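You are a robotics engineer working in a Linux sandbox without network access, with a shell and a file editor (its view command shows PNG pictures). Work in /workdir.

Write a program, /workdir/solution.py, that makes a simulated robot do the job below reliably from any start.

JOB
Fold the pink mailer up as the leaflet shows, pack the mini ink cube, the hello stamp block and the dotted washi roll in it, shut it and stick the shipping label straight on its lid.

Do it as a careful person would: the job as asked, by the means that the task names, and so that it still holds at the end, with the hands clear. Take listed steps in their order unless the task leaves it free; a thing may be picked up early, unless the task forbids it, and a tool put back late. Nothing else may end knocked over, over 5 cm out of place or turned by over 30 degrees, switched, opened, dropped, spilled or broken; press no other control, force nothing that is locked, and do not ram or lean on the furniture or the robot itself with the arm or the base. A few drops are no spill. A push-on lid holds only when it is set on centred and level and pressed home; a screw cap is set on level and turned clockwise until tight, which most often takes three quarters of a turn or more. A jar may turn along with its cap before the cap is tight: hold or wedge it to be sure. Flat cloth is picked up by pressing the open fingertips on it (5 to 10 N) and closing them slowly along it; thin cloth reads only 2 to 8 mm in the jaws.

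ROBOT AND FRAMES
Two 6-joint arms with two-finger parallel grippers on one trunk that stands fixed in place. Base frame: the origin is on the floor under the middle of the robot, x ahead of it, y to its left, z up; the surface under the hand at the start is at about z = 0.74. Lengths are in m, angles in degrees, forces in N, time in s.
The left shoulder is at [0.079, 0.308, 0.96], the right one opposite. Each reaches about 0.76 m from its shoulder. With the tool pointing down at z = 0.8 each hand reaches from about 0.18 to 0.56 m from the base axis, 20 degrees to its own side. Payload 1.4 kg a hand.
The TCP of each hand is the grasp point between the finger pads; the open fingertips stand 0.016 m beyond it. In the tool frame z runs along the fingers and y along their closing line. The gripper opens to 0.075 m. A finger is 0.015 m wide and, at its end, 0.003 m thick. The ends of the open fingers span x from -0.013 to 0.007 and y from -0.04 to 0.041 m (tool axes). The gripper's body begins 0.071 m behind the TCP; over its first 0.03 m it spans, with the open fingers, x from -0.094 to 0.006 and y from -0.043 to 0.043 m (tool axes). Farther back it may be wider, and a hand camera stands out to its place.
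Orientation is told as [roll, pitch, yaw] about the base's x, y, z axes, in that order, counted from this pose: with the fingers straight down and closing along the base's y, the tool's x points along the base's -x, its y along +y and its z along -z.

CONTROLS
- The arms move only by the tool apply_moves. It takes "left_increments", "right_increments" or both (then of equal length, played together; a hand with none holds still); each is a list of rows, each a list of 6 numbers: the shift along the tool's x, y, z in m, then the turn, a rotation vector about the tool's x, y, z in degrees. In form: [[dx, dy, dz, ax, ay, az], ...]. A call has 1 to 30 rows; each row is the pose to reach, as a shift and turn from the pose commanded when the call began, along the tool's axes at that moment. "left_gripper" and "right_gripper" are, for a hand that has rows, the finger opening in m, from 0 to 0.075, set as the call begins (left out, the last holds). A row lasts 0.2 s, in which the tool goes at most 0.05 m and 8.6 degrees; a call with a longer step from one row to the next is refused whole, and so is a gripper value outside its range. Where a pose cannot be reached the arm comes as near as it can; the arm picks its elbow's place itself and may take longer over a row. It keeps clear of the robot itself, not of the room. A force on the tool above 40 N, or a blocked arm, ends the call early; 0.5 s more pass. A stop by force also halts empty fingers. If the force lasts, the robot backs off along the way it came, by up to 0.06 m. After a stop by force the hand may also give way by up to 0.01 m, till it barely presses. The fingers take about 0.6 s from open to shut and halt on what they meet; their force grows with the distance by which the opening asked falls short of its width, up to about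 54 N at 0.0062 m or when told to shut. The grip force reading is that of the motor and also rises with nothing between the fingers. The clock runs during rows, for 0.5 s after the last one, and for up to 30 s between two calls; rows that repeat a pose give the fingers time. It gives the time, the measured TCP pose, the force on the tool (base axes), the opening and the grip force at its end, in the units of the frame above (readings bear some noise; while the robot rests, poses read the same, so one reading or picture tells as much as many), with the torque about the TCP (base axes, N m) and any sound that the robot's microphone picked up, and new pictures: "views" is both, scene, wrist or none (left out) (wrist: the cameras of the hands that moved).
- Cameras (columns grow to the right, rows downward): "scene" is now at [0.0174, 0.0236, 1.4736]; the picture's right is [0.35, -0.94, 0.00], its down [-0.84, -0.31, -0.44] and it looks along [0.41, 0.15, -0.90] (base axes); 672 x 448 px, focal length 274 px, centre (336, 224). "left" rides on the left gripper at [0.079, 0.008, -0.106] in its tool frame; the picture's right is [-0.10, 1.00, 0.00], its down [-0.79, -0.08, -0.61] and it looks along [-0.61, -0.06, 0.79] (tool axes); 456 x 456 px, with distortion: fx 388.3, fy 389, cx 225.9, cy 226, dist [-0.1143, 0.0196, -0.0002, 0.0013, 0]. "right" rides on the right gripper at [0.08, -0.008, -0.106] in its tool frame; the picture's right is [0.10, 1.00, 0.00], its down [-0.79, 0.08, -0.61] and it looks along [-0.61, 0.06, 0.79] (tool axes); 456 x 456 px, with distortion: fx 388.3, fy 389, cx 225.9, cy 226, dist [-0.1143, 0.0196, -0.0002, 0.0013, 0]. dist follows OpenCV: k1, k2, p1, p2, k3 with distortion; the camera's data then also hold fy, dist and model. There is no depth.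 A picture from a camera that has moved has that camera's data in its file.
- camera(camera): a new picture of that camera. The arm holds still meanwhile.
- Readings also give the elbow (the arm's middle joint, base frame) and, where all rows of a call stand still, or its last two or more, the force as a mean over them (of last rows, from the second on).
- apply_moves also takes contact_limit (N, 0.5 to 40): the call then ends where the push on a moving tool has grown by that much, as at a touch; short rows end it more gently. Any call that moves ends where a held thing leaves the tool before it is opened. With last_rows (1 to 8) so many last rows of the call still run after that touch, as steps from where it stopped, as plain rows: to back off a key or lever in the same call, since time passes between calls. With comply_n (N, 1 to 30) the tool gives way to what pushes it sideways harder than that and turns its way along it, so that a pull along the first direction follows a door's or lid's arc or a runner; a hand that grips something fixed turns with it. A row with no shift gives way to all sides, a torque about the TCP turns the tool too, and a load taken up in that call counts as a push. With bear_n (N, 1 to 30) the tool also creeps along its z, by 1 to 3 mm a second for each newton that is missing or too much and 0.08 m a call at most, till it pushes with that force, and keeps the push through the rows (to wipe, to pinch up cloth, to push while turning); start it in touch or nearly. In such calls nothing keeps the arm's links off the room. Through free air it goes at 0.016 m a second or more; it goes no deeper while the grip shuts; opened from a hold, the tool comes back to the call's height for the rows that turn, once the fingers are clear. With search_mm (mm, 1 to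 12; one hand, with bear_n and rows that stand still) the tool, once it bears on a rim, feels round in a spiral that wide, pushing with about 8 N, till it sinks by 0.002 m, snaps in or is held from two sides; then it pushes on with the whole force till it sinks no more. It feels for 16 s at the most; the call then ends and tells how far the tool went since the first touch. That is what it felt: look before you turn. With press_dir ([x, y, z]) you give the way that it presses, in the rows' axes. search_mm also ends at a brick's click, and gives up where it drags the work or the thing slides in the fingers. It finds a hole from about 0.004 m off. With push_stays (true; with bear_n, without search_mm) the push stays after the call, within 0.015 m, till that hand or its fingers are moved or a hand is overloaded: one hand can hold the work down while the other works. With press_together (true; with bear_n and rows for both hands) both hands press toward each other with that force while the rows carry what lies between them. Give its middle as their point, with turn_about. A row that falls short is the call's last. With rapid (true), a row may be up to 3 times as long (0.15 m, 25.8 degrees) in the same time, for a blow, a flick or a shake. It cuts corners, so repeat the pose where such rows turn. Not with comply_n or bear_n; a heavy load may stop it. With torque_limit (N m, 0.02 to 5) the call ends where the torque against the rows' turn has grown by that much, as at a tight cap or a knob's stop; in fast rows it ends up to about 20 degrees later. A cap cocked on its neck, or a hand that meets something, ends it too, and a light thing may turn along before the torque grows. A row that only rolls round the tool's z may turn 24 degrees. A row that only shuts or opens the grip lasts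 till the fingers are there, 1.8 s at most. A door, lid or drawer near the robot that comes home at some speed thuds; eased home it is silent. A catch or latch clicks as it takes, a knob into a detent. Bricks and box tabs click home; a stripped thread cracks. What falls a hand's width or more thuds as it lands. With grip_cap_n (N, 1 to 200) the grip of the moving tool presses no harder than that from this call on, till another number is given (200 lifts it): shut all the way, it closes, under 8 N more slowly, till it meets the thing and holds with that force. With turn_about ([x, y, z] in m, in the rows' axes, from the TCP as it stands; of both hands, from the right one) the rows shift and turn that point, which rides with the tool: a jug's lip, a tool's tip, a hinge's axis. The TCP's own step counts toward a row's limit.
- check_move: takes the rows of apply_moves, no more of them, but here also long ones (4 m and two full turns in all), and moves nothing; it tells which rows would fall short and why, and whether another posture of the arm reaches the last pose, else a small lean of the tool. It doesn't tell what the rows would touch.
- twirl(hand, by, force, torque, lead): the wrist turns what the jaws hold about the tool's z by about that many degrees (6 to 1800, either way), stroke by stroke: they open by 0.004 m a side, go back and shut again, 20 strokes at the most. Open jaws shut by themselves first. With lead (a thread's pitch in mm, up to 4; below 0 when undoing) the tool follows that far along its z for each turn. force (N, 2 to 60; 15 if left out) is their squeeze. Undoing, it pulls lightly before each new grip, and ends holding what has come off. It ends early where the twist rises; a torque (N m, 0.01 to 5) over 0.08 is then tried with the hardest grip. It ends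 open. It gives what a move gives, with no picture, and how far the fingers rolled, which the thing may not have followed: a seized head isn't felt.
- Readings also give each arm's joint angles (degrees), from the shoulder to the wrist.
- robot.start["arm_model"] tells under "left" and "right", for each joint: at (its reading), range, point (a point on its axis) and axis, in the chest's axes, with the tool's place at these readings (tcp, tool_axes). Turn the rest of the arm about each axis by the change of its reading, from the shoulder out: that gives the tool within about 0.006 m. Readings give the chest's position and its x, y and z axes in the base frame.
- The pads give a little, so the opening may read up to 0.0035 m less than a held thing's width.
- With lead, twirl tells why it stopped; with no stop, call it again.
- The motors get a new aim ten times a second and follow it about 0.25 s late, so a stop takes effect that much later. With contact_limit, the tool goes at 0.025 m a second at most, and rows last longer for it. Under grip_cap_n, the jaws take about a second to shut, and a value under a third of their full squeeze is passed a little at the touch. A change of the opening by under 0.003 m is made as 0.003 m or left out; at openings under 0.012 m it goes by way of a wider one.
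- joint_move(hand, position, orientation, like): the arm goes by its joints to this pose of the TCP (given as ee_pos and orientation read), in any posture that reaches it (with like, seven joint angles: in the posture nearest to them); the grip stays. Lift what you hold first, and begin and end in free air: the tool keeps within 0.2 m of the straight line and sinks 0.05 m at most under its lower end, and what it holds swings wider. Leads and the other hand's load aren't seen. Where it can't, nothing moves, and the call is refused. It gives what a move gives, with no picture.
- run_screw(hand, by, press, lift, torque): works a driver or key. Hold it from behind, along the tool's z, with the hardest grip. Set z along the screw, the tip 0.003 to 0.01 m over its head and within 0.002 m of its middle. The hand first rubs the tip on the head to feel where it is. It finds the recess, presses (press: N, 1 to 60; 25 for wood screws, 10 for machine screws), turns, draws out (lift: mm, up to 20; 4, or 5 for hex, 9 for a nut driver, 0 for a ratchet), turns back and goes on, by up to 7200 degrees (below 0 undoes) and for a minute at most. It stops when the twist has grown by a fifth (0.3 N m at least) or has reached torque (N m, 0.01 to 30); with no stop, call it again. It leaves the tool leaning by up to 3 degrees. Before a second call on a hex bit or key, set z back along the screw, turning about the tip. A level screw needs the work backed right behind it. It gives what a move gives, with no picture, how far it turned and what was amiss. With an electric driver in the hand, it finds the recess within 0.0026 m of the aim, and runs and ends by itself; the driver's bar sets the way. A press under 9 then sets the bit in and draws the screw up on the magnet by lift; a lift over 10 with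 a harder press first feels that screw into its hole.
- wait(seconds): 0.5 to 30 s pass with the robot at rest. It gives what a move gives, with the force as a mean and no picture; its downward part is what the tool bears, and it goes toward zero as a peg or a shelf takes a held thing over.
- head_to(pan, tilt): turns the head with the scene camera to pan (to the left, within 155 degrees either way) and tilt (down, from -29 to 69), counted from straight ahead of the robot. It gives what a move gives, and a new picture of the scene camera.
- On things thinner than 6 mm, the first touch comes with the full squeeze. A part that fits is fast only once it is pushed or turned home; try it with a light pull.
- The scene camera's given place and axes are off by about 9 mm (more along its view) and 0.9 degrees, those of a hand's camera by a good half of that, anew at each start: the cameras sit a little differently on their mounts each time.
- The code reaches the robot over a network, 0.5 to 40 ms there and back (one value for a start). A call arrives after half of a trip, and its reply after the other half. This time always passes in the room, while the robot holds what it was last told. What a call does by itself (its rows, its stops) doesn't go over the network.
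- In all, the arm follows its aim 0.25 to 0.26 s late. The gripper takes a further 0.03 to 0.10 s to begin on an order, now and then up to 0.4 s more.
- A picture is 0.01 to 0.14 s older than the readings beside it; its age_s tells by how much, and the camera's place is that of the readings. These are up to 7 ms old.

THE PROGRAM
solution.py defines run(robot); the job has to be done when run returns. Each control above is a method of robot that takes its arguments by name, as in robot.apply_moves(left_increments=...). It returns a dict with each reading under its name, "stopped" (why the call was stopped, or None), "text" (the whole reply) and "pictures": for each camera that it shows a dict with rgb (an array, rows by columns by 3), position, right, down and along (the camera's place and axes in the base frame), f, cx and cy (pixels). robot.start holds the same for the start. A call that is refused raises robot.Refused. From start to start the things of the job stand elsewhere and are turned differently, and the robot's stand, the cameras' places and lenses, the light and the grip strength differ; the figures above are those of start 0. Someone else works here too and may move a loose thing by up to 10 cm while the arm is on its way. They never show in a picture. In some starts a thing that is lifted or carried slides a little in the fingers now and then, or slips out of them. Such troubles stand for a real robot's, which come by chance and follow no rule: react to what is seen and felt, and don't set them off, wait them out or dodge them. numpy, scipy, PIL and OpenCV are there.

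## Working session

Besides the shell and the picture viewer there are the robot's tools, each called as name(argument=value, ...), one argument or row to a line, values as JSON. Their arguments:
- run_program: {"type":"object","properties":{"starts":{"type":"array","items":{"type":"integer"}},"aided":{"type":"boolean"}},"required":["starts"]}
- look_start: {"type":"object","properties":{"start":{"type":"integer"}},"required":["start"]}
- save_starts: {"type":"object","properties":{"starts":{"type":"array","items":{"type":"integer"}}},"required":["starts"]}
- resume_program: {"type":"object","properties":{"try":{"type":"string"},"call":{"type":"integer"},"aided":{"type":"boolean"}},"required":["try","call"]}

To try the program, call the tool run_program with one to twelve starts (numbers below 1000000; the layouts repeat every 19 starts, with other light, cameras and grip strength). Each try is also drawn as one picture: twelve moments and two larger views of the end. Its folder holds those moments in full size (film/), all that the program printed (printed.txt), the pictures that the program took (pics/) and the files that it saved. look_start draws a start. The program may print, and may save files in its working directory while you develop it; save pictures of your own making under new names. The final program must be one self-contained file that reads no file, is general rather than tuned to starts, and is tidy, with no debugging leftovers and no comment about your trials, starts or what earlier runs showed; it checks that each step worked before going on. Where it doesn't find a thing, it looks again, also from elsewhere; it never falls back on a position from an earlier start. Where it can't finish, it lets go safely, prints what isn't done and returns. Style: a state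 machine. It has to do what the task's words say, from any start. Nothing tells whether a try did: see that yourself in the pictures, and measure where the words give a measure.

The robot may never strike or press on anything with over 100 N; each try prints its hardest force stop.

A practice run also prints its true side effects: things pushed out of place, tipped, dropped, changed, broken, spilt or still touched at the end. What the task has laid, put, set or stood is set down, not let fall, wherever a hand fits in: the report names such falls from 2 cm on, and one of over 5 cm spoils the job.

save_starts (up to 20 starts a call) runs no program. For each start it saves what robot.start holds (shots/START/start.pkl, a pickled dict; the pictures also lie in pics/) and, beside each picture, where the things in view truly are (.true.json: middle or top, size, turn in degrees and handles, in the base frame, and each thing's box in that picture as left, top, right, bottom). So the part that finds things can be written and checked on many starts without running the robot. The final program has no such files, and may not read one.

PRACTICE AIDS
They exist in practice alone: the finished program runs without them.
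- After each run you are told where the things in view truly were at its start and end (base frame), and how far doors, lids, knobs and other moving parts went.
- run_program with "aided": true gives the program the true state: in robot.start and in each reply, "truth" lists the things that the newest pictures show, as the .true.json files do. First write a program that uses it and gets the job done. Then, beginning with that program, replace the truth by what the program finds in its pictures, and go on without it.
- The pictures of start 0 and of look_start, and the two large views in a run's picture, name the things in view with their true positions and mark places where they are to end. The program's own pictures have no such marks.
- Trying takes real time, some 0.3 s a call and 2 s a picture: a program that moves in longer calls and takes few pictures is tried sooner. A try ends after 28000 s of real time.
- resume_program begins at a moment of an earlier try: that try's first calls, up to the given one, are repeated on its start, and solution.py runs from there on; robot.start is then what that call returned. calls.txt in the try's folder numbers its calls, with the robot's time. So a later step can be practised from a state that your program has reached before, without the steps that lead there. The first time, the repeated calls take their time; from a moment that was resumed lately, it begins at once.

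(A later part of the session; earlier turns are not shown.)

```bash
cd /workdir && W=230 dev/lg 116.212 104 153 | cut -c1-230
```

```text
[104] look s box [272.6  63.7   1.4] T282,67,1 z1 t0 agr 0.97 278 front=0~2(-2) back=-1(0) flap=-1~2 lo=-1(0) rbe=-1
== 104 raise_lid left f0 t=155.2
[105] travel r[-1 -16 28] e[-0.9 -2.1 -0.3] F[0 1 -1] g55.9/0 W2/2 front:0
[107] look rs box [272.4  63.8   1.4] T282,67,1 z1 t0 agr 0.97 125/183 front=-1(0) back=-1(-0) flap=-1~2 lo=-1(0) lw=1 rbe=-1~2(0)
[108] press_on r[-1 -15 13] e[-0.9 -1.5 -1.1] F[0 -0 0] g55.9/0 W2/2 
[112] press_on r[-6 -19 4] e[-5.6 -5.2 -2.3] F[1 1 -3] g55.9/0 W3/4 :T282,67,1
[113] press_on r[-11 -20 -1] e[-10.5 -6.2 -7.1] F[1 -1 -22] g55.9/0 W2/25 
[114] travel l[221 46 27] e[0.7 -0.1 1.4] F[0 0 -0] g60.0/0 W4/25 
[116] look ls box [272.2  63.7   1.4] T282,67,1 agr 0.95 32/181 front=-1(0) back=-1(-0) flap=-1(-0) lo=-1 rbe=-1~2(0)
[117] pry_lid l[218 46 7] e[-1.7 0.7 0.2] F[1 -0 -1] g60.0/0 W1/25 
[118] pry_lid l[213 42 -0] e[-7.3 0.9 -5.7] F[0 -1 -1] g60.0/0 W7/24 
[119] pry_lid l[211 34 1] e[-8.5 -3.6 -5 ] F[1 -4 -1] g60.2/2 W10/25 back:0 flap:0
[120] pry_lid l[163 4 139] e[0.3 -34.5 12.4] F[-0 0 1] g60.0/0 W6/25 
!! raise_lid: the lid has slipped off the finger
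== 120 raise_lid left f1 t=177.6
[121] back_off l[163 3 139] e[-0.4 -0.5 0.1] F[0 0 -0] g60.0/0 W3/26 
[122] back_off l[128 13 170] e[0.7 -0.1 0.5] F[0 0 -0] g60.0/0 W4/25 
[123] let_go r[-5 -20 4] e[-4.9 -6.2 -2.3] F[1 2 -2] g55.9/0 W3/4 
  call 124 apply_moves {'right hand out of reach, approached as far as the arm can': 'row 1 (row 1: the arm would meet the other arm; short by 0.013 m and 1.0 degrees)'}
[124] let_go r[-5 -18 6] e[0 0 0] F[0 0 0] g55.9/0 W3/2 
!! raise_lid: a move was cut short (out of reach)
== 124 raise_lid left f2 t=182.7
[125] back_off l[128 13 170] e[0 -0.1 -0.3] F[0 0 0] g60.0/0 W2/2 
[126] back_off r[-4 -17 6] e[0.4 0.3 0.2] F[-0 -0 0] g55.9/0 W1/3 
[127] back_off r[-3 -42 47] e[0.8 5.9 3.9] F[0 -1 -0] g55.9/0 W1/3 
[129] travel l[-1 226 125] e[-0.5 1.4 0.1] F[0 -1 -0] g74.9/0 W2/2 lo:1
[132] look lrs box [272.2  63.7   1.5] T282,67,1 agr 0.94 251/139/181 front=-1(0) back=-1(0) lid=1 flap=-1 lo=-1(1) rbe=1(0)
[134] travel r[-0 -15 28] e[-0.4 -1.4 -0.4] F[0 0 -0] g55.9/0 W1/4 lo:0
[136] look rs box [272.3  63.8   1.2] T282,67,1 agr 0.97 123/184 front=-1(0) back=-1(0) lid=1 flap=-1~2 lo=-1(0) rbe=1(0)
[137] press_on r[-1 -15 13] e[-0.6 -1.2 -1.6] F[0 -0 1] g55.9/0 W2/3 
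[141] press_on r[-3 -18 4] e[-3.1 -5.1 -2.4] F[1 1 -3] g55.9/0 W1/7 
[142] press_on r[-9 -19 -1] e[-8.6 -5.5 -7.1] F[1 -1 -22] g55.7/0 W1/26 
[143] travel l[220 45 26] e[-0.3 -0.3 0.5] F[0 0 -0] g60.0/0 W4/26 
[145] look ls box [272.   63.6   1.2] T282,67,1 agr 0.94 32/184 front=-1(0) back=-1(-0) lo=-1 rbe=1(0)
[146] pry_lid l[220 45 6] e[0.2 0 -0.7] F[-0 0 0] g60.0/0 W4/26 
[147] pry_lid l[215 42 -0] e[-4.9 0.8 -5.7] F[-0 -0 -1] g60.0/1 W5/27 
[148] pry_lid l[213 34 1] e[-6.5 -3.4 -4.8] F[0 -4 -1] g60.2/2 W7/26 back:0
[149] pry_lid l[160 -0 140] e[-2.4 -38.3 14 ] F[1 -0 -1] g60.0/0 W3/27 
!! raise_lid: the lid has slipped off the finger
== 149 raise_lid left f3 t=209.8
[150] back_off l[160 -3 141] e[0.3 -2.2 1 ] F[-0 1 0] g60.0/0 W2/25 
[151] back_off l[124 10 171] e[-0.5 -0 0.4] F[1 -0 -0] g60.0/0 W3/27 
[152] let_go r[-2 -16 5] e[-2.2 -3.1 -1.5] F[0 1 -1] g55.9/0 W3/3 
  call 153 apply_moves {'right hand out of reach, approached as far as the arm can': 'row 1 (row 1: the arm would meet the other arm; short by 0.016 m and 1.0 degrees)'}
[153] let_go r[-1 -17 5] e[0 0 0] F[0 0 0] g55.9/0 W3/3 
!! raise_lid: a move was cut short (out of reach)
== 153 give_up left f0 t=214.9
```

```bash
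cd /workdir && for d in runs/115_* runs/116_*; do echo -n "${d#runs/} "; grep -m4 "pry_lid" $d/log.txt | sed -E 's/.*pry_lid [lr]\[[^]]*\] e(\[[^]]*\]) F(\[[^]]*\]).*/\1\2/' | tr '\n' ' '; echo; done; sed -n 1,243p src/50_motion.py
```

```text
115_start200 [-0.9 -1.3 0.8][0 0 -1] [-3.4 -3.3 -2 ][0 1 -3] [-4.6 1.8 -1.5][1 4 -3] [-0.9 1.3 -2.7][-1 4 2] 
115_start201 [-0.2 0.5 2.4][1 -0 -1] [-3.6 1 -0.7][1 -1 -3] [-4.8 -2.2 -0.4][1 -4 -3] [0.4 -1.6 -2.8][-2 -4 2] 
115_start202 [0.1 0.5 1 ][0 0 -0] [-1.6 2.3 -0.7][0 -1 -3] [-2.6 -1.3 -0.3][0 -4 -3] [1.1 -1.4 -0.7][-2 -4 2] 
115_start203 [-2.6 -0.2 1.1][1 0 -1] [-3.8 2.5 -0.4][1 -1 -3] [-5.1 -1.8 0.9][1 -4 -4] [-1 -1.5 -2.2][-1 -4 1] 
115_start204 [-0.6 1 1.9][1 -0 -1] [-3.4 2.1 -0.8][1 -1 -3] [-4.5 -1.6 -1.1][1 -4 -3] [0.6 -1.2 -1.5][-1 -4 1] 
115_start205 [0.2 0.5 3.3][1 -0 -1] [-2.4 3.1 0.2][1 -1 -3] [-3.9 -1.6 0.2][1 -4 -3] [2.2 -1.8 -2.9][-2 -4 2] 
115_start206 [0.7 1 1.8][0 -0 -0] [-2.4 3.6 -1.6][0 -1 -3] [-2.8 -2.4 -1.2][0 -4 -2] [-0.1 -1.4 -3.2][-2 -4 2] 
115_start207 [-0.1 0 0.8][0 0 -0] [-1.6 1.2 0.2][0 -1 -3] [-3 -2.2 -0 ][1 -4 -3] [0.6 -2.5 0.2][-1 -4 1] 
116_start208 [0.4 -0.6 2.6][0 0 -1] [0.4 2.5 4.1][1 -1 -4] [-1.2 -1.3 4.2][1 -5 -4] [7.3 -1.5 6.1][-2 -4 1] 
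116_start209 [-1.7 1.2 0.5][1 -0 -1] [-2.9 2.2 -0.6][1 -1 -3] [-3.7 -1.2 -0.9][1 -4 -3] [-0 -2 -0.5][-1 -4 1] 
116_start210 [-0.2 -0.4 2.5][0 0 -1] [-1.5 1.7 0.5][0 -1 -3] [-3.6 -2.3 0.2][1 -4 -3] [0.7 -1.7 -1 ][-1 -4 1] 
116_start211 [-3.2 0.8 -1.3][0 0 -0] [-3.2 3.5 -0.8][1 -1 -3] [-5 -1.3 -0.7][1 -4 -3] [-0.4 -1.7 -1.2][-1 -4 1] 
116_start212 [-1.7 0.7 0.2][1 -0 -1] [-7.3 0.9 -5.7][0 -1 -1] [-8.5 -3.6 -5 ][1 -4 -1] [0.3 -34.5 12.4][-0 0 1] 
116_start213 [-1.1 1 0.1][0 -0 -0] [-2.2 1.5 -0.6][0 -1 -3] [-2.4 -1.3 -0 ][1 -4 -3] [1.1 -1 -1.2][-2 -4 2] 
116_start214 [-0.3 -0.4 1.5][0 0 -0] [-2.8 1.3 -0.7][1 -1 -3] [-4.9 -1.8 -0.7][1 -4 -3] [0.7 -1.1 -1.5][-1 -4 1] 
116_start215 
116_start216 [-0.8 -0.5 0.5][0 0 -0] [-2.1 1.3 -0.4][1 -1 -3] [-3.3 -2.2 0.1][1 -4 -3] [0.8 -1.7 0.3][-1 -4 1] 
116_start217 [-1.3 -0.1 1.5][1 0 -1] [-3.2 2.9 -0.2][1 -1 -3] [-3.7 -1.5 0.2][1 -4 -3] [1.9 -1.6 -1.3][-2 -4 2] 
116_start218 [-0 1 0.8][0 -0 -0] [-1.3 3.2 -0.5][0 -1 -3] [-3.1 -1.3 -0.6][1 -4 -3] [0.8 -1 -2.8][-2 -4 2] 
# ---------------------------------------------------------------------------------------------
# Moving the arms

JOINT_DRAG = vec(0.28, 0.68, 0.54, 0.36, 0.48, 0.38)  # degrees by which friction holds a joint back
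JOINT_GIVE = np.degrees(1 / vec(80, 80, 80, 10, 10, 10))  # degrees per N m
ROW_TIME = 0.2


def in_steps(paths, shift, twist):
    """Splits the legs of equally long paths alike, so that no step is longer than given."""
    steps = {hand: [] for hand in paths}
    for leg in range(len(next(iter(paths.values()))) - 1):
        spans = np.array([apart(poses[leg], poses[leg + 1]) for poses in paths.values()])
        count = max(1, int(np.ceil((spans / (shift, twist)).max() - 0.05)))
        for hand, poses in paths.items():
            steps[hand] += [blend(poses[leg], poses[leg + 1], (k + 1) / count) for k in range(count)]
    return steps


def shortfall(reply):
    for length, angle in re.findall(r"short by ([\d.]+) m and ([\d.]+) degrees", reply["text"]):
        if float(length) > 0.008 or float(angle) > 6:
            return "out of reach"
    return None


def tip_levers(hand, q):
    chain = Chain(hand, q)
    return chain.levers(chain.pose[:3, 3]) / 1000


def give_for(hand, q, push):
    """How far the joints are told to go beyond q for the sake of a push."""
    return tip_levers(hand, q) @ push * (JOINT_GIVE + JOINT_FLEX)


class Arm:
    """What one arm has been told."""

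    def __init__(self, hand, reply):
        self.hand = hand
        self.goal = read_joints(reply, hand)
        self.command = read_pose(reply, hand)
        self.heading = np.zeros(6)
        self.trim = np.zeros(6)
        self.push = np.zeros(3)
        self.in_step = False

    def give(self):
        return give_for(self.hand, self.goal, self.push)


class Body:
    """Moves the fingertips along true paths, allowing for the arms' errors, friction and give."""

    def __init__(self, robot, tracker):
        self.robot, self.tracker, self.reply = robot, tracker, robot.start
        self.arms = {hand: Arm(hand, self.reply) for hand in HANDS}
        self.clicked = False

    # -- readings

    def note(self, reply):
        self.reply = reply
        self.clicked |= "click" in str(reply.get("heard"))

    def chain(self, hand, q):
        return true_chain(hand, q, self.tracker.errors(hand), self.arms[hand].heading[0])

    def torques(self, hand):
        arm = self.arms[hand]
        return (arm.goal + arm.give() - read_joints(self.reply, hand)) / JOINT_GIVE

    def force(self, hand):
        """What the fingertips exert, told from how far the soft joints are held back."""
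        levers = tip_levers(hand, self.arms[hand].goal)
        return np.linalg.solve(levers.T * JOINT_GIVE @ levers, levers.T * JOINT_GIVE @ self.torques(hand))

    def joints(self, hand):
        return read_joints(self.reply, hand) - JOINT_FLEX * self.torques(hand)

    def pose(self, hand):
        """Where the hand is."""
        return self.chain(hand, self.joints(hand)).pose

    def goal(self, hand):
        """Where the hand was last sent."""
        return true_chain(hand, self.arms[hand].goal, self.tracker.errors(hand)).pose

    def gap(self, hand):
        return 1000 * self.reply[hand + "_finger_gap"]

    def view(self, name):
        picture = self.robot.camera(camera=name)["pictures"][name]
        view = View(name, picture, {hand: self.joints(hand) for hand in HANDS},
                    {hand: self.arms[hand].heading[0] for hand in HANDS}, {hand: self.gap(hand) for hand in HANDS})
        self.tracker.aim(view)
        return view

    def joints_for(self, hand, pose):
        """The joint readings at which the hand truly has a pose, and their room to the limits.
        Where the wrist would be just past a limit, it stays inside and the hand leans a little instead."""
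        asked, errors = pose, self.tracker.errors(hand)
        for _ in range(3):
            q, room = solve_arm(hand, asked)
            asked = Chain(hand, q).pose @ inverse(true_chain(hand, q, errors).pose) @ pose
        q, room = solve_arm(hand, asked)
        wrist = np.clip(q[3:], *(JOINT_RANGE[3:] + (3, -3)).T)
        if not 0 < np.abs(wrist - q[3:]).max() < 24:
            return q, room
        q[3:] = wrist
        for _ in range(5):
            chain = true_chain(hand, q, errors)
            levers = np.radians(chain.levers(chain.pose[:3, 3])[:3])
            q[:3] += levers @ np.linalg.solve(levers.T @ levers + 0.1 * np.eye(3), (pose - chain.pose)[:3, 3])
        return solve_arm(hand, Chain(hand, q).pose)

    # -- commands

    def command_for(self, hand, q, push):
        """The pose to ask for, so that the joints come to q and the fingertips exert push."""
        arm = self.arms[hand]
        heading = np.clip(arm.heading + (q - arm.goal) / 0.06, -1, 1)
        arm.trim *= (1 - np.abs(heading - arm.heading) / 2) * np.exp(-np.abs(q - arm.goal) / 3)
        arm.goal, arm.heading, arm.push = q, heading, push
        lead = JOINT_DRAG * heading + arm.trim + arm.give()
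        lead[0] += JOINT_PLAY[0] * heading[0]
        return Chain(hand, q + lead).pose

    def send(self, commands, grips=None, **options):
        """Plays lists of commanded poses, one a row. Card that slides in the fingers only interrupts them, and so does
        one jolt to a hand that holds the mailer down, as from card that snaps into place."""
        to_tcp = frame(-TIP_BEYOND_TCP * EZ)
        holding = [hand for hand, arm in self.arms.items() if hand not in commands and norm(arm.push) > 10]
        excuses = 6 * ["left the tool"] + [f"({hand} hand): the force" for hand in holding]
        while len(next(iter(commands.values()))):
            commands = in_steps({hand: [self.arms[hand].command] + poses for hand, poses in commands.items()}, 46, 8)
            arguments = dict(options)
            for hand, poses in commands.items():
                back = inverse(self.arms[hand].command @ to_tcp)
                steps = [back @ pose @ to_tcp for pose in poses[:30]]
                arguments[hand + "_increments"] = [[*(step[:3, 3] / 1000).tolist(), *rotvec_of(step[:3, :3]).tolist()]
                                                   for step in steps]
                if hand in (grips or {}):
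                    arguments[hand + "_gripper"] = float(np.clip(grips[hand], 0, OPEN)) / 1000
            try:
                self.note(self.robot.apply_moves(**arguments))
                problem = self.reply["stopped"] or shortfall(self.reply)
            except self.robot.Refused as refusal:
                problem = str(refusal)
            excuse = problem and next((words for words in excuses if words in problem), None)
            if excuse:
                excuses.remove(excuse)
                done = int(re.search(r"row (\d+)", problem + " row 1").group(1)) - 1
                for hand, arm in self.arms.items():
                    commands.setdefault(hand, [arm.command] * len(poses))
                    arm.command = read_pose(self.reply, hand)
            elif problem:
                for hand in HANDS if self.reply["stopped"] else commands:
                    self.arms[hand] = Arm(hand, self.reply)
                raise Trouble(f"a move was cut short ({problem})")
            else:
                done = 30
                for hand, poses in commands.items():
                    self.arms[hand].command = poses[:30][-1]
            commands = {hand: poses[done:] for hand, poses in commands.items()}

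    def play(self, joint_paths, pushes=None, grips=None, **options):
        """Plays joint paths together; a hand's push changes evenly to its new value."""
        count = max(len(path) for path in joint_paths.values())
        commands = {}
        for hand, path in joint_paths.items():
            path = list(path) + [path[-1]] * (count - len(path))
            push = np.asarray((pushes or {}).get(hand, np.zeros(3)), float)
            if push.ndim == 1:
                old = self.arms[hand].push
                push = [old + (push - old) * min(1.0, (k + 1) / min(count, 2)) for k in range(count)]
            commands[hand] = [self.command_for(hand, q, push[min(k, len(push) - 1)]) for k, q in enumerate(path)]
        self.send(commands, grips, **options)

    def follow(self, paths, speed=60.0, pushes=None, grips=None, **options):
        """Leads the hands straight through their lists of poses, in step with each other."""
        legs = max(len(path) for path in paths.values())
        stops = {hand: [self.goal(hand)] + list(path) + [path[-1]] * (legs - len(path)) for hand, path in paths.items()}
        joint_paths = {hand: [] for hand in paths}
        for hand, poses in in_steps(stops, speed * ROW_TIME, min(6.0, speed / 8)).items():
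            for pose in poses:
                q, room = self.joints_for(hand, pose)
                if room < 1:
                    raise Trouble(f"the {hand} hand cannot reach {pose[:3, 3].round()}")
                joint_paths[hand].append(q)
        self.play(joint_paths, pushes, grips, **options)

    def move(self, hand, *poses, speed=60.0, push=(0, 0, 0), gap=None, **options):
        self.follow({hand: poses}, speed, {hand: push}, None if gap is None else {hand: gap}, **options)

    def grip(self, hand, gap, **options):
        """Sets the fingers' opening and waits for them."""
        self.send({hand: [self.arms[hand].command] * 2}, {hand: gap}, **options)

    def settle(self, *hands, within=0.7, tries=3):
        """Trims the command until the free hands are where they were sent."""
        for _ in range(tries):
            astray = [hand for hand in hands if apart(self.pose(hand), self.goal(hand))[0] > within]
            for hand in astray:
                arm = self.arms[hand]
                miss = arm.goal - read_joints(self.reply, hand)
                miss[0] += JOINT_PLAY[0] * arm.heading[0]
                turned_back = (miss * arm.heading < 0) & (np.abs(miss) > 0.08)
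                arm.trim = np.where(turned_back, 0, arm.trim + miss)
                arm.heading = np.where(turned_back, np.sign(miss), arm.heading)
            if astray:
                self.play({hand: [self.arms[hand].goal] for hand in astray})

    def get_in_step(self, hand):
        """Makes the commanded pose known again by naming it outright. Needs free air."""
        pose = read_pose(self.reply, hand)
        position = (place(pose, -TIP_BEYOND_TCP * EZ) + MAT_HEIGHT * EZ) / 1000
        try:
            self.note(self.robot.joint_move(hand=hand, position=position.tolist(), like=self.reply[hand + "_joint angles"],
                                            orientation=list(self.reply[hand + "_orientation"])))
        except self.robot.Refused:
            return
        self.arms[hand] = Arm(hand, self.reply)
        self.arms[hand].command, self.arms[hand].in_step = pose, True

    def swing(self, targets, grips=None, speed=130.0):
        """Takes free hands to poses by turning their joints evenly."""
        ends, count = {}, 1
        for hand, pose in targets.items():
            if not self.arms[hand].in_step:
                self.get_in_step(hand)
            ends[hand], room = self.joints_for(hand, pose)
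            if room < 1:
                raise Trouble(f"the {hand} hand cannot reach {pose[:3, 3].round()}")
            poses = [Chain(hand, q).pose for q in np.linspace(self.arms[hand].goal, ends[hand], 9)]
            spans = np.array([apart(a, b) for a, b in zip(poses, poses[1:])])
            count = max(count, int(np.ceil(8 * (spans / (speed * ROW_TIME, 6.5)).max())))
        shares = np.r_[np.arange(1, count), count - 0.4, count - 0.1, count] / count
        self.play({hand: self.arms[hand].goal + np.outer(shares, q - self.arms[hand].goal) for hand, q in ends.items()},
                  grips=grips)
```

```bash
cd /workdir && for s in 208 211 212 215 214; do echo == $s; grep " look " runs/116_start$s/log.txt | head -5 | cut -c1-150; done; cat src/30_vision.py
```

```text
== 208
[6] look s box [454.1  13.8 -10. ] T470,14,-10 agr 0.98 354 
[28] look llllllllll box [476.5   5.3 -11.2] T470,14,-10 agr 0.82 121/6/74/74/63/173/123/56/50/177 
[50] look rrrrrrrrrr box [473.8   6.6 -11. ] T470,14,-10 agr 0.76 128/10/55/108/81/119/94/57/39/177 
[52] look s box [473.2   6.7 -11. ] T470,14,-10 agr 0.97 353 
[130] look rs box [473.    6.9 -11. ] T470,14,-10 agr 0.89 14/293 
== 211
[6] look s box [337.5  30.1  -2.7] T341,43,-3 agr 0.97 345 
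[28] look llllllllll box [342.2  42.3  -3. ] T341,43,-3 agr 0.79 109/2/69/109/91/186/178/74/71/163 
[50] look rrrrrrrrrr box [341.1  41.4  -2.8] T341,43,-3 agr 0.75 115/4/71/109/94/91/102/68/70/145 
[53] look s box [340.9  41.3  -2.8] T341,43,-3 agr 0.97 345 
[107] look ls box [340.7  41.1  -2.8] T341,43,-3 agr 0.89 8/280 
== 212
[6] look s box [230.1  44.1   1. ] T244,58,1 agr 0.97 298 
[28] look llllllllll box [229.5  52.7   0.9] T244,58,1 agr 0.78 75/28/85/99/37/153/99/66/71/118 
[49] look rrrrrrrrrr box [232.3  54.9   1.1] T244,58,1 agr 0.80 77/60/85/117/34/152/131/60/69/98 
[52] look s box [232.3  55.    1.1] T244,58,1 agr 0.97 298 
[58] look ls box [232.8  55.2   0.9] T244,58,1 agr 0.87 14/199 
== 215
[6] look s box [ 378.4   33.2 -114.9] T377,34,-115 agr 0.98 389 
[28] look llllllllll box [ 379.    33.3 -115.6] T377,34,-115 agr 0.24 17/2/50/45/5/0/11/34/43/1 
[54] look llllllllll box [ 378.8   34.1 -115.5] T377,34,-115 agr 0.30 21/1/53/39/2/0/11/32/42/59 
[80] look llllllllll box [ 379.    33.5 -115.5] T377,34,-115 agr 0.29 22/1/77/38/3/0/10/55/41/0 
[106] look llllllllll box [ 378.9   33.5 -115.5] T377,34,-115 agr 0.23 18/1/52/39/2/0/7/32/41/0 
== 214
[6] look s box [292.3 -31.1   0.6] T287,-30,0 agr 0.97 320 
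[28] look llllllllll box [283.9 -27.7   0.3] T287,-30,0 agr 0.81 134/4/104/59/96/197/113/57/76/163 
[49] look rrrrrrrrrr box [283.2 -31.2   0.2] T287,-30,0 agr 0.76 99/0/93/72/72/205/147/53/64/104 
[52] look s box [283.4 -31.2   0.2] T287,-30,0 agr 0.97 320 
[104] look rs box [283.3 -31.    0.2] T287,-30,0 agr 0.95 10/220 
# ---------------------------------------------------------------------------------------------
# The robot's own shape, as convex lumps

CAMERA_MOUNT = {
    "left": frame((78.92, 7.38, -121.79), turn((-28.412, -31.349, 91.751))),
    "right": frame((80.97, -7.25, -122.88), turn((-30.532, -27.698, 81.105))),
}
FINGER_LUMPS = (  # x, z and thickness
    ((6, 0, 1.8), (-6, 0, 1.8), (7, -25, 6), (-30, -25, 7)),
    ((7, -25, 6), (-30, -25, 7), (8, -62, 21), (-55, -50, 18), (8, -80, 21), (-55, -80, 24)),
    ((-55, -50, 18), (-55, -80, 24), (-92, -66, 29), (-92, -80, 29)),
)
BASE_PLATE = ((-75, 152), (-425, 425), (55, 146))


def drum(a, b, radius):
    u = unit(cross(b - a, vec(0.37, 0.59, 0.71)))
    angles = np.arange(0, 360, 36)
    ring = radius * (np.outer(cos(angles), u) + np.outer(sin(angles), cross(unit(b - a), u)))
    return np.vstack([a + ring, b + ring])


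def hand_lumps(hand, pose, gap):
    eye = CAMERA_MOUNT[hand][:3, 3] + (2, 0, -8)
    lumps = [[(x, s * (gap / 2 + y), z) for x, z, thick in lump for y in (0, thick)]
             for lump in FINGER_LUMPS for s in (1, -1)]
    lumps += [lattice((-94, 8), (-gap / 2 - 29, gap / 2 + 29), (-74, -88)), lattice((-94, 8), (-44, 44), (-76, -102)),
              drum(vec(-44, 0, -100), vec(-44, 0, -215), 31), lattice((-92, -70), (-16, 16), (-100, -122)),
              eye + lattice((-15, 15), (-12, 12), (-15, 15)), drum(eye, vec(-20, 0, -130), 5)]
    return [place(pose, lump) for lump in lumps]


def arm_drums(hand, chain):
    """Ends and radius of the arm's motors and tubes."""
    p, across = chain.points, chain.axes[2]
    outward = SIDE[hand] * chain.axes[4]
    knuckle = p[2] + 60 * turn(-(90 - FOREARM_BEND) * across) @ chain.ways[2]
    return [(p[4] + 30 * outward, p[4] + 102 * outward, 33), (p[3] + 10 * outward, p[4] + 10 * outward, 42),
            (p[3] - 45 * across, p[3] + 45 * across, 36), (knuckle, p[3], 40),
            (knuckle - 52 * across, knuckle + 52 * across, 42), (p[2] - 52 * across, p[2] + 52 * across, 42),
            (p[1], p[2], 42)]


def arm_lumps(hand, chain, gap):
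    return hand_lumps(hand, chain.pose, gap) + [drum(*part) for part in arm_drums(hand, chain)]


def skin(lumps, step):
    """Points spread over the faces of convex lumps."""
    clouds = []
    for lump in lumps:
        count = int(norm(np.ptp(lump, axis=0)) / step) + 1
        shares = lattice(range(count + 1), range(count + 1)) / count
        shares = np.c_[shares, 1 - shares.sum(axis=1)]
        clouds.append((shares[shares[:, 2] > -1e-9] @ lump[ConvexHull(lump).simplices]).reshape(-1, 3))
    points = np.vstack(clouds)
    return points[np.unique((points / (0.7 * step)).round(), axis=0, return_index=True)[1]]


@functools.cache
def hand_shape(hand, gap):
    """The planes that bound the hand's lumps, where each lump's planes begin, and the lumps' corners."""
    lumps = hand_lumps(hand, np.eye(4), gap)
    planes = [np.unique(ConvexHull(lump).equations.round(5), axis=0) for lump in lumps]
    return np.vstack(planes), np.cumsum([0] + [len(part) for part in planes[:-1]]), np.vstack(lumps)


def clearance(hand, chain, gap, points):
    """About how far the hand and the forearm are from the nearest of the points, up to 30 mm."""
    planes, firsts, _ = hand_shape(hand, round(gap))
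    points = points[norm(points - chain.points[4]) < 260]
    local = place(inverse(chain.pose), points)
    local = local[(np.abs(local - (0, 0, -105)) < (130, 100, 140)).all(axis=1)]
    gaps = np.maximum.reduceat(local @ planes[:, :3].T + planes[:, 3], firsts, axis=1)
    least = gaps.min(initial=30)
    for a, b, radius in arm_drums(hand, chain)[:4]:
        along = (points - a) @ unit(b - a)
        beside = norm(points - a - np.outer(along, unit(b - a))) - radius
        least = np.maximum(np.maximum(-along, along - norm(b - a)), beside).min(initial=least)
    return least


# ---------------------------------------------------------------------------------------------
# Pictures

TINTS = {  # hue, how far it may be off, least saturation
    "green": (141, 31, 0.18), "pink": (352, 20, 0.12), "teal": (177, 13, 0.38), "tan": (42, 17, 0.16),
    "purple": (274, 26, 0.18),
}
MAT_COLOUR = np.float32([75, 112, 93])


def has_tint(colours, name):
    hue, richness, value = cv2.split(cv2.cvtColor(colours, cv2.COLOR_RGB2HSV))
    middle, spread, least = TINTS[name]
    return (np.abs(wrap(hue - middle)) < spread) & (richness > least) & (value > 35)


class View:
    """One picture, its lens, and the robot's state when it was taken."""

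    def __init__(self, name, picture, joints, swings, gaps):
        self.name, self.rgb = name, np.asarray(picture["rgb"])
        self.joints, self.swings, self.gaps = joints, swings, gaps
        self.focal = vec(picture["f"], picture.get("fy", picture["f"]))
        self.centre = vec(picture["cx"], picture["cy"])
        self.dist = np.asarray(picture.get("dist", np.zeros(5)), float)
        self.given = frame(to_world(picture["position"]), np.array([picture[k] for k in ("right", "down", "along")]).T)
        self.pose = self.given

    def project(self, points):
        """Pixels of world points; those behind or far beside the camera land well outside the picture."""
        local = (np.asarray(points, float) - self.pose[:3, 3]) @ self.pose[:3, :3]
        flat = local[..., :2] / np.maximum(local[..., 2:], 1.0)
        k1, k2, p1, p2, _ = self.dist
        r2 = np.minimum((flat ** 2).sum(axis=-1, keepdims=True), 2.0)
        skew = 2 * np.clip(flat @ vec(p2, p1), -0.01, 0.01)[..., None]
        return self.centre + self.focal * (flat * (1 + k1 * r2 + k2 * r2 ** 2 + skew) + r2 * vec(p2, p1))

    def rays(self, pixels):
        flat = ((np.asarray(pixels, float) - self.centre) / self.focal).reshape(-1, 1, 2)
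        flat = cv2.undistortPoints(flat, np.eye(3), self.dist)[:, 0]
        return np.c_[flat, np.ones(len(flat))] @ self.pose[:3, :3].T

    def on_level(self, pixels, height):
        rays, eye = self.rays(pixels), self.pose[:3, 3]
        return eye + rays * ((height - eye[2]) / np.minimum(rays[:, 2:], -1e-3))

    def inside(self, pixels, margin=0):
        return ((pixels >= margin) & (pixels < vec(*self.rgb.shape[1::-1]) - 1 - margin)).all(axis=-1)

    def colours(self, blur):
        return cv2.GaussianBlur(self.rgb.astype(np.float32), (0, 0), blur)

    def tinted(self, name):
        """1 where the picture shows the named colour, else 0. The mat tells the picture's colour cast."""
        colours = self.colours(0.7)
        mat = has_tint(colours, "green")
        if name in ("green", "pink"):
            return np.float32(has_tint(colours, name))
        shown = np.median(colours[mat], axis=0) if mat.sum() > 1000 else MAT_COLOUR
        true = colours * MAT_COLOUR / shown
        if name in TINTS:
            return np.float32(has_tint(true, name))
        richness = np.minimum(*(cv2.cvtColor(image, cv2.COLOR_RGB2HSV)[..., 1] for image in (colours, true)))
        value = colours.max(axis=2) / shown.max()
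        return np.float32((richness < 0.12) & (value > 1.3) if name == "white" else (value < 1) & ~mat)

    def read(self, image, points):
        """An image's values at world points; 0 outside the picture."""
        pixels = self.project(points)
        return sample(image, pixels) * self.inside(pixels)

    def mask_of(self, lumps, grow):
        mask = np.zeros(self.rgb.shape[:2], np.uint8)
        for lump in lumps:
            ahead = (lump - self.pose[:3, 3]) @ self.pose[:3, 2] > 15
            if ahead.sum() >= 3:
                cv2.fillConvexPoly(mask, cv2.convexHull(self.project(lump[ahead]).round().astype(np.int32)), 1)
        return cv2.dilate(mask, np.ones((2 * grow + 1, 2 * grow + 1), np.uint8))


def sample(image, pixels, order=1):
    return map_coordinates(image, [pixels[..., 1], pixels[..., 0]], order=order, mode="nearest")


def redness(colours):
    """Above zero on the pink card, near zero on grey things, below zero on the green mat."""
    return (colours[..., 0] - colours[..., 1]) / (colours[..., 0] + colours[..., 1] + 20)


def find_fingertips(views):
    """Pixels of the two open fingertips' corners, from pictures of which two or more have a bright background."""
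    view = views[0]
    bright = np.sort([v.colours(0.6).max(axis=2) for v in views], axis=0)[-2]
    to_camera = view.pose @ inverse(CAMERA_MOUNT[view.name])
    across, along = np.meshgrid(np.arange(12, 72, 0.1), np.arange(-36, 44, 0.1))
    pixels = []
    for s in (1, -1):
        grid = view.project(place(to_camera, np.stack([np.full_like(across, 6), s * across, along], axis=-1)))
        patch = sample(bright, grid)
        level = (np.percentile(patch[:60], 8) + np.percentile(patch[100:], 60)) / 2
        _, labels = cv2.connectedComponents((patch < level).astype(np.uint8))
        if not labels[0].any():
            return None
        finger = labels == np.bincount(labels[0][labels[0] > 0]).argmax()
        end = np.flatnonzero(finger.sum(axis=1) > 4).max()
        if not 35 < end < len(patch) - 5 or finger[end - 30].sum() > 75:
            return None
        pixels.append(grid[end, np.flatnonzero(finger[end - 30]).max() - 15])
    return np.array(pixels)
```

```bash
cd /workdir && dev/py dev/build.py lib && ls runs/116_start215 | head -20; ls runs/116_start215/pics | head -30; cat dev/ft.py | head -30; dev/py - <<'E'
import sys; sys.path.insert(0,'dev')
from lib import *
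d=pickle.load(open('runs/116_start215/u0028.pkl','rb'))
vs=unplain(d['views'])
ims=[v.rgb[::-1,::-1,::-1] for v in vs]
m=np.vstack([np.hstack(ims[:5]),np.hstack(ims[5:10])])
cv2.imwrite('tmp/m.png',cv2.resize(m,None,fx=.6,fy=.6,interpolation=cv2.INTER_AREA))
E
```

```text
c0000.pkl
c0006.pkl
c0028.pkl
c0054.pkl
c0080.pkl
c0106.pkl
c0114.pkl
calls.txt
f0006purple.pkl
f0006tan.pkl
f0006teal.pkl
f0006white.pkl
film
film.png
log.txt
moves.pkl
o0006s.jpg
o0028l.jpg
o0054l.jpg
o0080l.jpg
000_left.json
000_left.png
000_right.json
000_right.png
000_scene.json
000_scene.png
001_scene.json
001_scene.png
002_scene.json
002_scene.png
007_scene.json
007_scene.png
013_left.json
013_left.png
015_left.json
015_left.png
018_left.json
018_left.png
020_left.json
020_left.png
023_left.json
023_left.png
025_left.json
025_left.png
028_left.json
028_left.png
030_left.json
030_left.png
033_left.json
033_left.png
# ft.py RUN CALL tint : why a thing is (not) found
from mv import *
r,c,t=sys.argv[1:4]; d=rundir(r); D=pickle.load(open(f'{d}/f{int(c):04d}{t}.pkl','rb')); v=unplain(D['view']); hid,mat=D['a'][:2]
class Fk: tracker=None
R=Room(Fk); th=[x for x in (R.label,*R.items) if x.tint==t][0]; sp=th.spots(v,hid,mat,0); print('spot',sp,th.find(v,*D['a']),th.pose is not None and plan_of(th.pose))
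im=v.rgb[...,::-1].copy(); a=im.copy(); a[hid>0]//=2; a[v.tinted(t)>0]=(0,0,255)
if th.pose is not None:
    for p in v.project(place(th.pose,th.outline(0,th.height))): cv2.circle(im,tuple(p.round().astype(int).tolist()),1,(0,255,255),-1)
cv2.imwrite('/workdir/tmp/m.png',np.hstack([im,a]))
```

View /workdir/tmp/m.png

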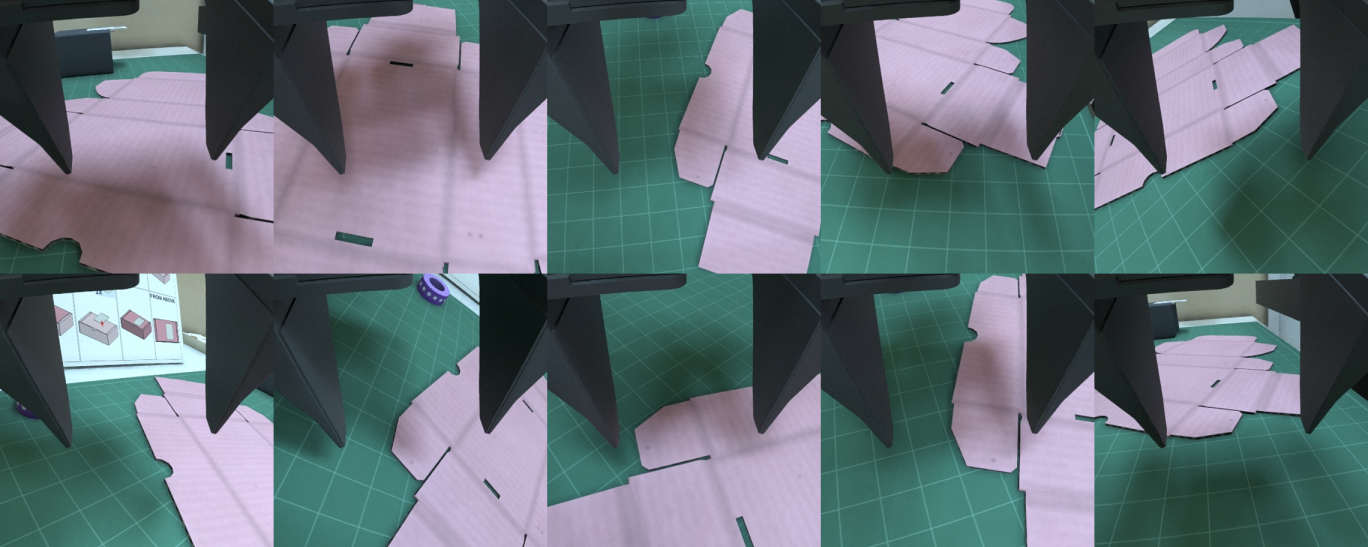

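```bash
cd /workdir && cat > dev/cast.py <<'E'
import sys,glob; sys.path.insert(0,'dev')
from lib import *
np.set_printoptions(precision=2)
R=[]
for d in sorted(glob.glob('runs/09[27]_*')+glob.glob('runs/10[05]_*')+glob.glob('runs/11[56]_*')):
    us=sorted(glob.glob(d+'/u00[0-6]*.pkl'))[:3]
    for u in us:
        vs=unplain(pickle.load(open(u,'rb'))['views']); rows=[]
        for v in vs:
            c=v.colours(.7); mat=has_tint(c,'green'); h,s,val=cv2.split(cv2.cvtColor(c,cv2.COLOR_RGB2HSV))
            card=(np.abs(wrap(h-335))<50)&(s>.08)&(val>80) if v.name!='scene' else has_tint(c,'pink')
            if mat.sum()>1000 and card.sum()>500:
                m,k=np.median(c[mat],0),np.median(c[card],0); rows.append([m[0]/m[1],m[2]/m[1],k[0]/k[1],k[2]/k[1],m[1],k[1]])
        if rows: rows=np.array(rows); R.append((d[5:],vs[0].name,np.median(rows,0),rows.std(0)))
R.sort(key=lambda r:r[2][2])
for r in R[:7]+R[-4:]: print(r[0],r[1][0],r[2],r[3][:4],r[2][2:4]/r[2][:2])
for n in('scene','left','right'):
    A=np.array([np.r_[r[2],r[2][2:4]/r[2][:2]] for r in R if r[1]==n]); print(n,len(A),A.mean(0),A.std(0))
E
dev/py dev/cast.py
```

```text
116_start215 l [  0.54   0.91   1.15   1.13 102.81 124.92] [0.01 0.02 0.02 0.02] [2.15 1.25]
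116_start215 l [  0.53   0.91   1.15   1.14  97.88 122.79] [0.01 0.02 0.03 0.02] [2.16 1.26]
116_start210 r [  0.58   0.9    1.21   1.12 102.73 147.96] [0.01 0.01 0.01 0.01] [2.09 1.24]
116_start217 r [  0.66   0.81   1.23   1.04 119.1  204.98] [0.   0.01 0.05 0.01] [1.86 1.28]
116_start215 s [  0.61   0.88   1.23   1.09 125.26 169.24] [0. 0. 0. 0.] [2.04 1.24]
100_start152 l [  0.61   0.83   1.24   1.06  95.62 154.21] [0.01 0.01 0.02 0.01] [2.03 1.28]
116_start214 r [  0.68   0.78   1.24   1.   127.8  202.59] [0.01 0.02 0.05 0.01] [1.84 1.28]
116_start211 s [  0.7    0.79   1.42   1.    96.8  139.84] [0. 0. 0. 0.] [2.03 1.26]
116_start213 r [  0.71   0.74   1.42   0.96  88.69 142.33] [0.02 0.01 0.03 0.01] [2.01 1.29]
116_start217 s [  0.71   0.77   1.44   0.97 117.08 153.52] [0. 0. 0. 0.] [2.04 1.27]
105_start181 r [  0.71   0.79   1.45   0.99 118.33 136.5 ] [0.01 0.01 0.03 0.01] [2.05 1.25]
scene 49 [  0.66   0.83   1.33   1.04 119.9  162.3    2.01   1.25] [ 0.03  0.03  0.04  0.03 14.66 16.9   0.05  0.01]
left 45 [  0.67   0.82   1.32   1.04 110.89 164.17   1.98   1.27] [ 0.04  0.03  0.05  0.04 12.8  18.49  0.06  0.02]
right 40 [  0.67   0.82   1.33   1.04 112.37 164.93   1.99   1.26] [ 0.02  0.03  0.05  0.03 14.13 18.82  0.06  0.01]
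```

```bash
cd /workdir && cat src/35_things.py; cat dev/fev.py | head -40
```

```text
# ---------------------------------------------------------------------------------------------
# The other things, and finding them

MAT = vec(210, 400)  # half its depth and width


def spread_out(points, plans):
    """The points of a thing for each (x, y, yaw) of it."""
    flat = np.outer(np.exp(1j * np.radians(plans[:, 2])), points[:, 0] + 1j * points[:, 1])
    heights = np.broadcast_to(points[:, 2], flat.shape)
    return np.stack([flat.real + plans[:, :1], flat.imag + plans[:, 1:2], heights], axis=-1)


def best_plan(score, guess, reach, shift, twist, angle):
    """The best (x, y, yaw) within reach and twist of a guess, in steps of shift and angle."""
    shifts = np.arange(-np.ceil(reach / shift), np.ceil(reach / shift) + 1) * shift
    plans = guess + lattice(shifts, shifts, np.arange(-np.ceil(twist / angle), np.ceil(twist / angle) + 1) * angle)
    return plans[np.concatenate([score(part) for part in np.array_split(plans, len(plans) // 1000 + 1)]).argmax()]


def border(half, grow, height, count=12):
    """Points round a rectangle, each moved outward by grow."""
    run = np.linspace(-0.85, 0.85, count)
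    return np.vstack([lattice(run * half[0], vec(1, -1) * (half[1] + grow), [height]),
                      lattice(vec(1, -1) * (half[0] + grow), run * half[1], [height])])


def find_mat(view, image):
    """The mat's pose, x away from the robot, from the evidence of green in a picture."""
    ground = lattice(range(0, 800, 10), range(-700, 700, 10), [0])
    green = ground[view.read(image, ground) > 0.5]
    require(len(green) > 400, "the mat is not in sight")
    guess, reach, twist = vec(*np.median(green, axis=0)), 200, 80
    for shift, angle in ((25, 5), (6, 1), (1.5, 0.3)):
        inner, outer = (np.vstack([border(MAT, sign * k * shift, 0, 20) for k in (1, 2)]) for sign in (-1, 1))
        guess = best_plan(lambda plans: np.minimum(view.read(image, spread_out(inner, plans)),
                                                   -view.read(image, spread_out(outer, plans))).sum(axis=1),
                          guess, reach, shift, twist, angle)
        reach, twist = shift, angle
    return lying(*guess)


class Thing:
    """A thing with a flat top of one colour. Its pose lies under its middle, x along its length."""

    def __init__(self, name, tint, size, symmetry, ground=("green", "pink")):
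        self.name, self.tint, self.symmetry, self.ground = name, tint, symmetry, ground
        self.half, self.height = vec(*size[:2]) / 2, size[2]
        self.radius = self.half[0] if symmetry < 90 else norm(self.half)
        self.pose = None

    def outline(self, grow, height):
        if self.symmetry >= 90:
            return border(self.half, grow, height)
        angles = np.arange(0, 360, 7.5)
        return np.c_[(self.radius + grow) * cos(angles), (self.radius + grow) * sin(angles), np.full(48, height)]

    def points(self):
        return place(self.pose, np.vstack([self.outline(grow, self.height - drop)[::2]
                                           for grow, drop in ((1, 0), (1, 10), (-10, 0))]))

    def spots(self, view, hidden, mat, level):
        """Roughly where on the mat the picture shows a patch of the thing's colour and size, if anywhere."""
        xs, ys = (np.arange(-half - 10, half + 10, 2.0) for half in MAT)
        points = place(mat, lattice(xs, ys, [level + self.height])).reshape(len(xs), len(ys), 3)
        tinted = view.read(view.tinted(self.tint) * (1 - hidden), points)
        near, wide = (cv2.GaussianBlur(tinted, (0, 0), self.half[1] / k, borderType=cv2.BORDER_CONSTANT) for k in (3, 1))
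        ground, shown = (cv2.blur(view.read(image * (1.0 - hidden), points), (60, 60))
                         for image in (sum(map(view.tinted, self.ground)), 1.0))
        share = (near - wide) * np.clip(ground / (0.3 * shown + 0.01), 0, 1) ** 2
        moved = 0 if self.pose is None else norm(points[..., :2] - self.pose[:2, 3])
        best = (share / (1 + moved / 200)).argmax()
        return [points.reshape(-1, 3)[best]] if share.flat[best] > (0.25 if self.tint == "white" else 0.1) else []

    def find(self, view, hidden, mat, level=0.0):
        """Fits the outline of the thing's top to a picture. Tells whether it is there."""
        fits = [self.fit(view, hidden, vec(*spot[:2], level + self.height), plan_of(mat)[2])
                for spot in self.spots(view, hidden, mat, level)]
        score, plan = max(fits, key=lambda fit: fit[0], default=(0, None))
        if score:
            self.pose = lying(*plan, level)
        return score > 0

    def fit(self, view, hidden, spot, yaw):
        """The best (x, y, yaw) for the outline near a spot, after its score. That is 0 if too little of it shows."""
        red, green, _ = cv2.split(np.sqrt(view.colours(0.8)))
        pixel, shown = norm(spot - view.pose[:3, 3]) / view.focal[0], 1.0 - hidden

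        def contrast(plans, width):
            inner, outer = (spread_out(self.outline(sign * width, spot[2]), plans) for sign in (-1, 1))
            steps = [view.read(image, inner) - view.read(image, outer) for image in (red, green)]
            return np.tanh(np.hypot(*steps) / 5) * view.read(shown, inner) * view.read(shown, outer)

        plan, reach, twist = vec(*spot[:2], yaw), self.radius * 0.6, self.symmetry / 2
        for shift, angle in ((2.0, 5.0), (0.6, 1.5), (0.2, 0.4)):
            plan = best_plan(lambda plans: contrast(plans, max(shift, pixel)).sum(axis=1), plan, reach, shift, twist, angle)
            reach, twist = shift, angle
        edges = contrast(plan[None], 1.5 * max(1.0, pixel))
        return edges.mean() * ((edges > 0.2).mean() > 0.6), plan


class Item(Thing):
    """A thing to pack, with its place in the mailer and the hand's lean that gets it there past the lid."""

    def __init__(self, name, tint, size, symmetry, berth, lean):
        super().__init__(name, tint, size, symmetry)
        self.berth, self.lean = frame((*berth, CARD)), lean

    def spots(self, view, hidden, mat, level):
        """Its sides have its colour too. Glare may wash that out, so it is also looked for where it was last."""
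        return super().spots(view, hidden, mat, level - self.height / 3) + ([] if self.pose is None else [self.pose[:3, 3]])

    def grasp(self, side, lean):
        """The hand's pose in the item's frame, across its width."""
        return lying(0, 0, side) @ stance((3, 0, 3 + 6 * abs(sin(lean))), 180, (lean, 180))


"""fev.py [gain] : finder over all saved cases"""
from cases import *
import builtins; P=builtins.print
class Fk: tracker=None
g=float(sys.argv[1]) if sys.argv[1:] else 1
for tint in sys.argv[2:] or ('teal','tan','purple','white'):
    n=0; miss=[]; bad=[]; seen=set()
    for tag,v,a,pre,t,yaw,ok in cases(tint):
        key=(tag.split('.')[1].split(':')[0],v.name,tuple(t//8),tuple(v.pose[:3,3]//20),a[2:])
        if len(a)<2 or key in seen or t[2]>(20 if tint!='white' else 90) or tint=='white' and t[2]<70: continue
        seen.add(key); R=Room(Fk); th=[x for x in (R.label,*R.items) if x.tint==tint][0]; th.pose=pre.get('pose')
        if g!=1: v.rgb=np.clip(v.rgb*vec(g,1,1/g),0,255).astype(np.uint8)
        vis=v.read(1.0-a[0],place(lying(*t[:2],yaw),th.outline(0,th.height))).mean()>.9
        ok=th.find(v,*a); n+=vis
        if ok and (norm(th.pose[:2,3]-t[:2])>26 or th.symmetry>60 and abs(wrap((plan_of(th.pose)[2]-yaw)*360/th.symmetry))*th.symmetry/360>8 and tint!='white'): bad.append(tag+v.name[0])
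        if vis and not ok: miss.append(tag+v.name[0])
    P(tint,n,'miss',len(miss),*miss[:9],'BAD',len(bad),*bad[:6],flush=True)
```

```bash
cd /workdir && cat > dev/tz.py <<'E'
import sys,glob,re; sys.path.insert(0,'dev')
from lib import *
for d in sorted(sum((glob.glob(f'runs/{a}_*') for a in sys.argv[1:]),[])):
    L=open(d+'/log.txt').read().split('\n'); out=[]
    def E(l): m=re.search(r' ([lr])\[[^]]*\] e\[([^]]*)\] F\[([^]]*)\]',l); return m[1],[float(x) for x in m[2].split()],[float(x) for x in m[3].split()]
    for key,k in(('feel_into_slot',3),('pry_lid',2),('pry_front_ear',3),('seat',2)):
        ls=[l for l in L if re.search(r'\] (\w+/)?'+key+r' [lr]\[',l)]
        if len(ls)>k: h,e,F=E(ls[k]); out.append(f'{key[-4:]} {h}{e[2]:5.1f}/{F[2]:.0f}')
        if key=='seat' and len(ls)>8: h,e,F=E(ls[-1]); out.append(f'{h}{e[2]:5.1f}/{F[2]:.0f}')
    us=sorted(glob.glob(d+'/u00[0-6]*.pkl'))
    tr=unplain(pickle.load(open(us[2],'rb'))['post'])
    print(d[-3:],' '.join(out),tr.state[17:20],tr.state[29+17:29+20])
E
dev/py dev/tz.py 115 116; dev/py - <<'E'
import sys; sys.path.insert(0,'dev')
from lib import *
out=[]
for s in (212,208,211,214):
    vs=unplain(pickle.load(open(f'runs/116_start{s}/u0028.pkl','rb'))['views'])
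    tr=unplain(pickle.load(open(f'runs/116_start{s}/u0006.pkl','rb'))['post'])
    for v in vs: tr.aim(v)
    px=find_fingertips(vs); bright=np.sort([v.colours(0.6).max(axis=2) for v in vs],axis=0)[-2]; col=[]
    for p in px:
        o=p.round().astype(int)-20; im=cv2.resize(bright[o[1]:o[1]+40,o[0]:o[0]+40].astype(np.uint8),None,fx=6,fy=6,interpolation=cv2.INTER_CUBIC); im=cv2.cvtColor(im,8)
        cv2.circle(im,tuple(((p-o+.5)*6).astype(int).tolist()),3,(0,0,255),-1); col.append(im)
    out.append(np.vstack(col))
cv2.imwrite('tmp/m.png',np.hstack(out))
E
```

```text
200 slot r -0.7/-2 _lid r -1.5/-3 _ear r -0.5/-2 seat r -1.4/-1 l -0.5/-2 [ 0.9  0.4 -2.1] [7.  2.6 2.7]
201 slot l -1.7/-2 _lid l -0.4/-3 _ear l -1.0/-2 seat l -1.0/-2 r -0.9/-2 [-3.2  0.6  1. ] [-5.5  0.6  4.8]
202 slot l -0.9/-1 _lid l -0.3/-3 _ear l -0.4/-2 seat l -0.9/-2 r -0.5/-2 [-0.1  0.6  4.7] [ 0.4 -2.8 -0.8]
203 slot l -1.1/-2 _lid l  0.9/-4 _ear l -0.3/-2 seat l -0.7/-2 r -0.7/-2 [-1. -7.  2.] [-3.3 -1.7 16.5]
204 slot l -2.0/-2 _lid l -1.1/-3 _ear l -0.7/-2 seat l -0.8/-2 r -0.9/-2 [-0.6 -0.1 11.9] [2.7 6.6 2.6]
205 slot l -0.9/-3 _lid l  0.2/-3 _ear l -0.2/-2 seat l -0.9/-2 r -1.5/-1 [ 2.5  1.2 -4.1] [-5.3  0.1 16. ]
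206 slot l -1.1/-2 _lid l -1.2/-2 _ear l -0.8/-2 seat l -1.5/-2 r -0.7/-2 [ 1.5 -1.6  4.5] [-5.  -1.2  0.1]
207 slot l -1.6/-3 _lid l -0.0/-3 _ear l -0.6/-2 seat l -1.1/-2 r -0.7/-2 [1.4 0.9 1.9] [ 2.7 -1.1 -3.9]
208 slot r -1.3/-2 _lid l  4.2/-4 _ear l -0.2/-2 seat l -1.1/-2 r -1.2/-2 [-5.   0.7 12.9] [ 4.5 -0.9  5.1]
209 slot l -0.7/-3 _lid l -0.9/-3 _ear l  0.3/-3 seat l -0.7/-2 r -1.1/-2 [ 4.1 -1.8  5.4] [-0.3  4.2  4.3]
210 _lid l  0.2/-3 _ear l -0.2/-2 seat l -0.9/-2 r -1.1/-2 [3.2 0.8 2.8] [ 0.5 -4.6 -5.5]
211 slot l -1.2/-1 _lid l -0.7/-3 _ear l -0.1/-2 seat l -0.9/-2 r -0.6/-2 [ 2.6 -1.4  1.9] [-2.1 -1.8 -1.5]
212 slot l -2.9/-2 _lid l -5.0/-1 [ 4.4  0.8 -2.2] [ -4.3   3.2 -12.2]
213 slot l -1.2/-2 _lid l -0.0/-3 _ear l -0.7/-2 seat l -1.0/-2 [ 1.2 -0.6 -3.4] [-2.2  0.9  3.7]
214 slot r -1.7/-2 _lid l -0.7/-3 _ear l -0.4/-2 seat l -0.6/-2 r -0.6/-2 [-2.  -4.3  1.1] [1.7 3.7 7.5]
215  [ 3.2 -1.1 19. ] [0. 0. 0.]
216 slot l -0.9/-2 _lid l  0.1/-3 _ear l -0.3/-2 seat l -0.7/-2 r -0.9/-2 [-0.7  1.4  5.6] [-1.5  2.1  9.7]
217 slot r -1.2/-1 _lid l  0.2/-3 _ear l -0.3/-2 seat l -0.9/-2 r -0.8/-2 [0.  2.6 6.8] [-7.9  3.1  5.3]
218 slot l -1.0/-3 _lid l -0.6/-3 _ear l -0.4/-2 seat l -0.8/-2 r -0.8/-2 [ 3.6 -1.7  0.5] [ 2.6 -1.6 -1.9]
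```

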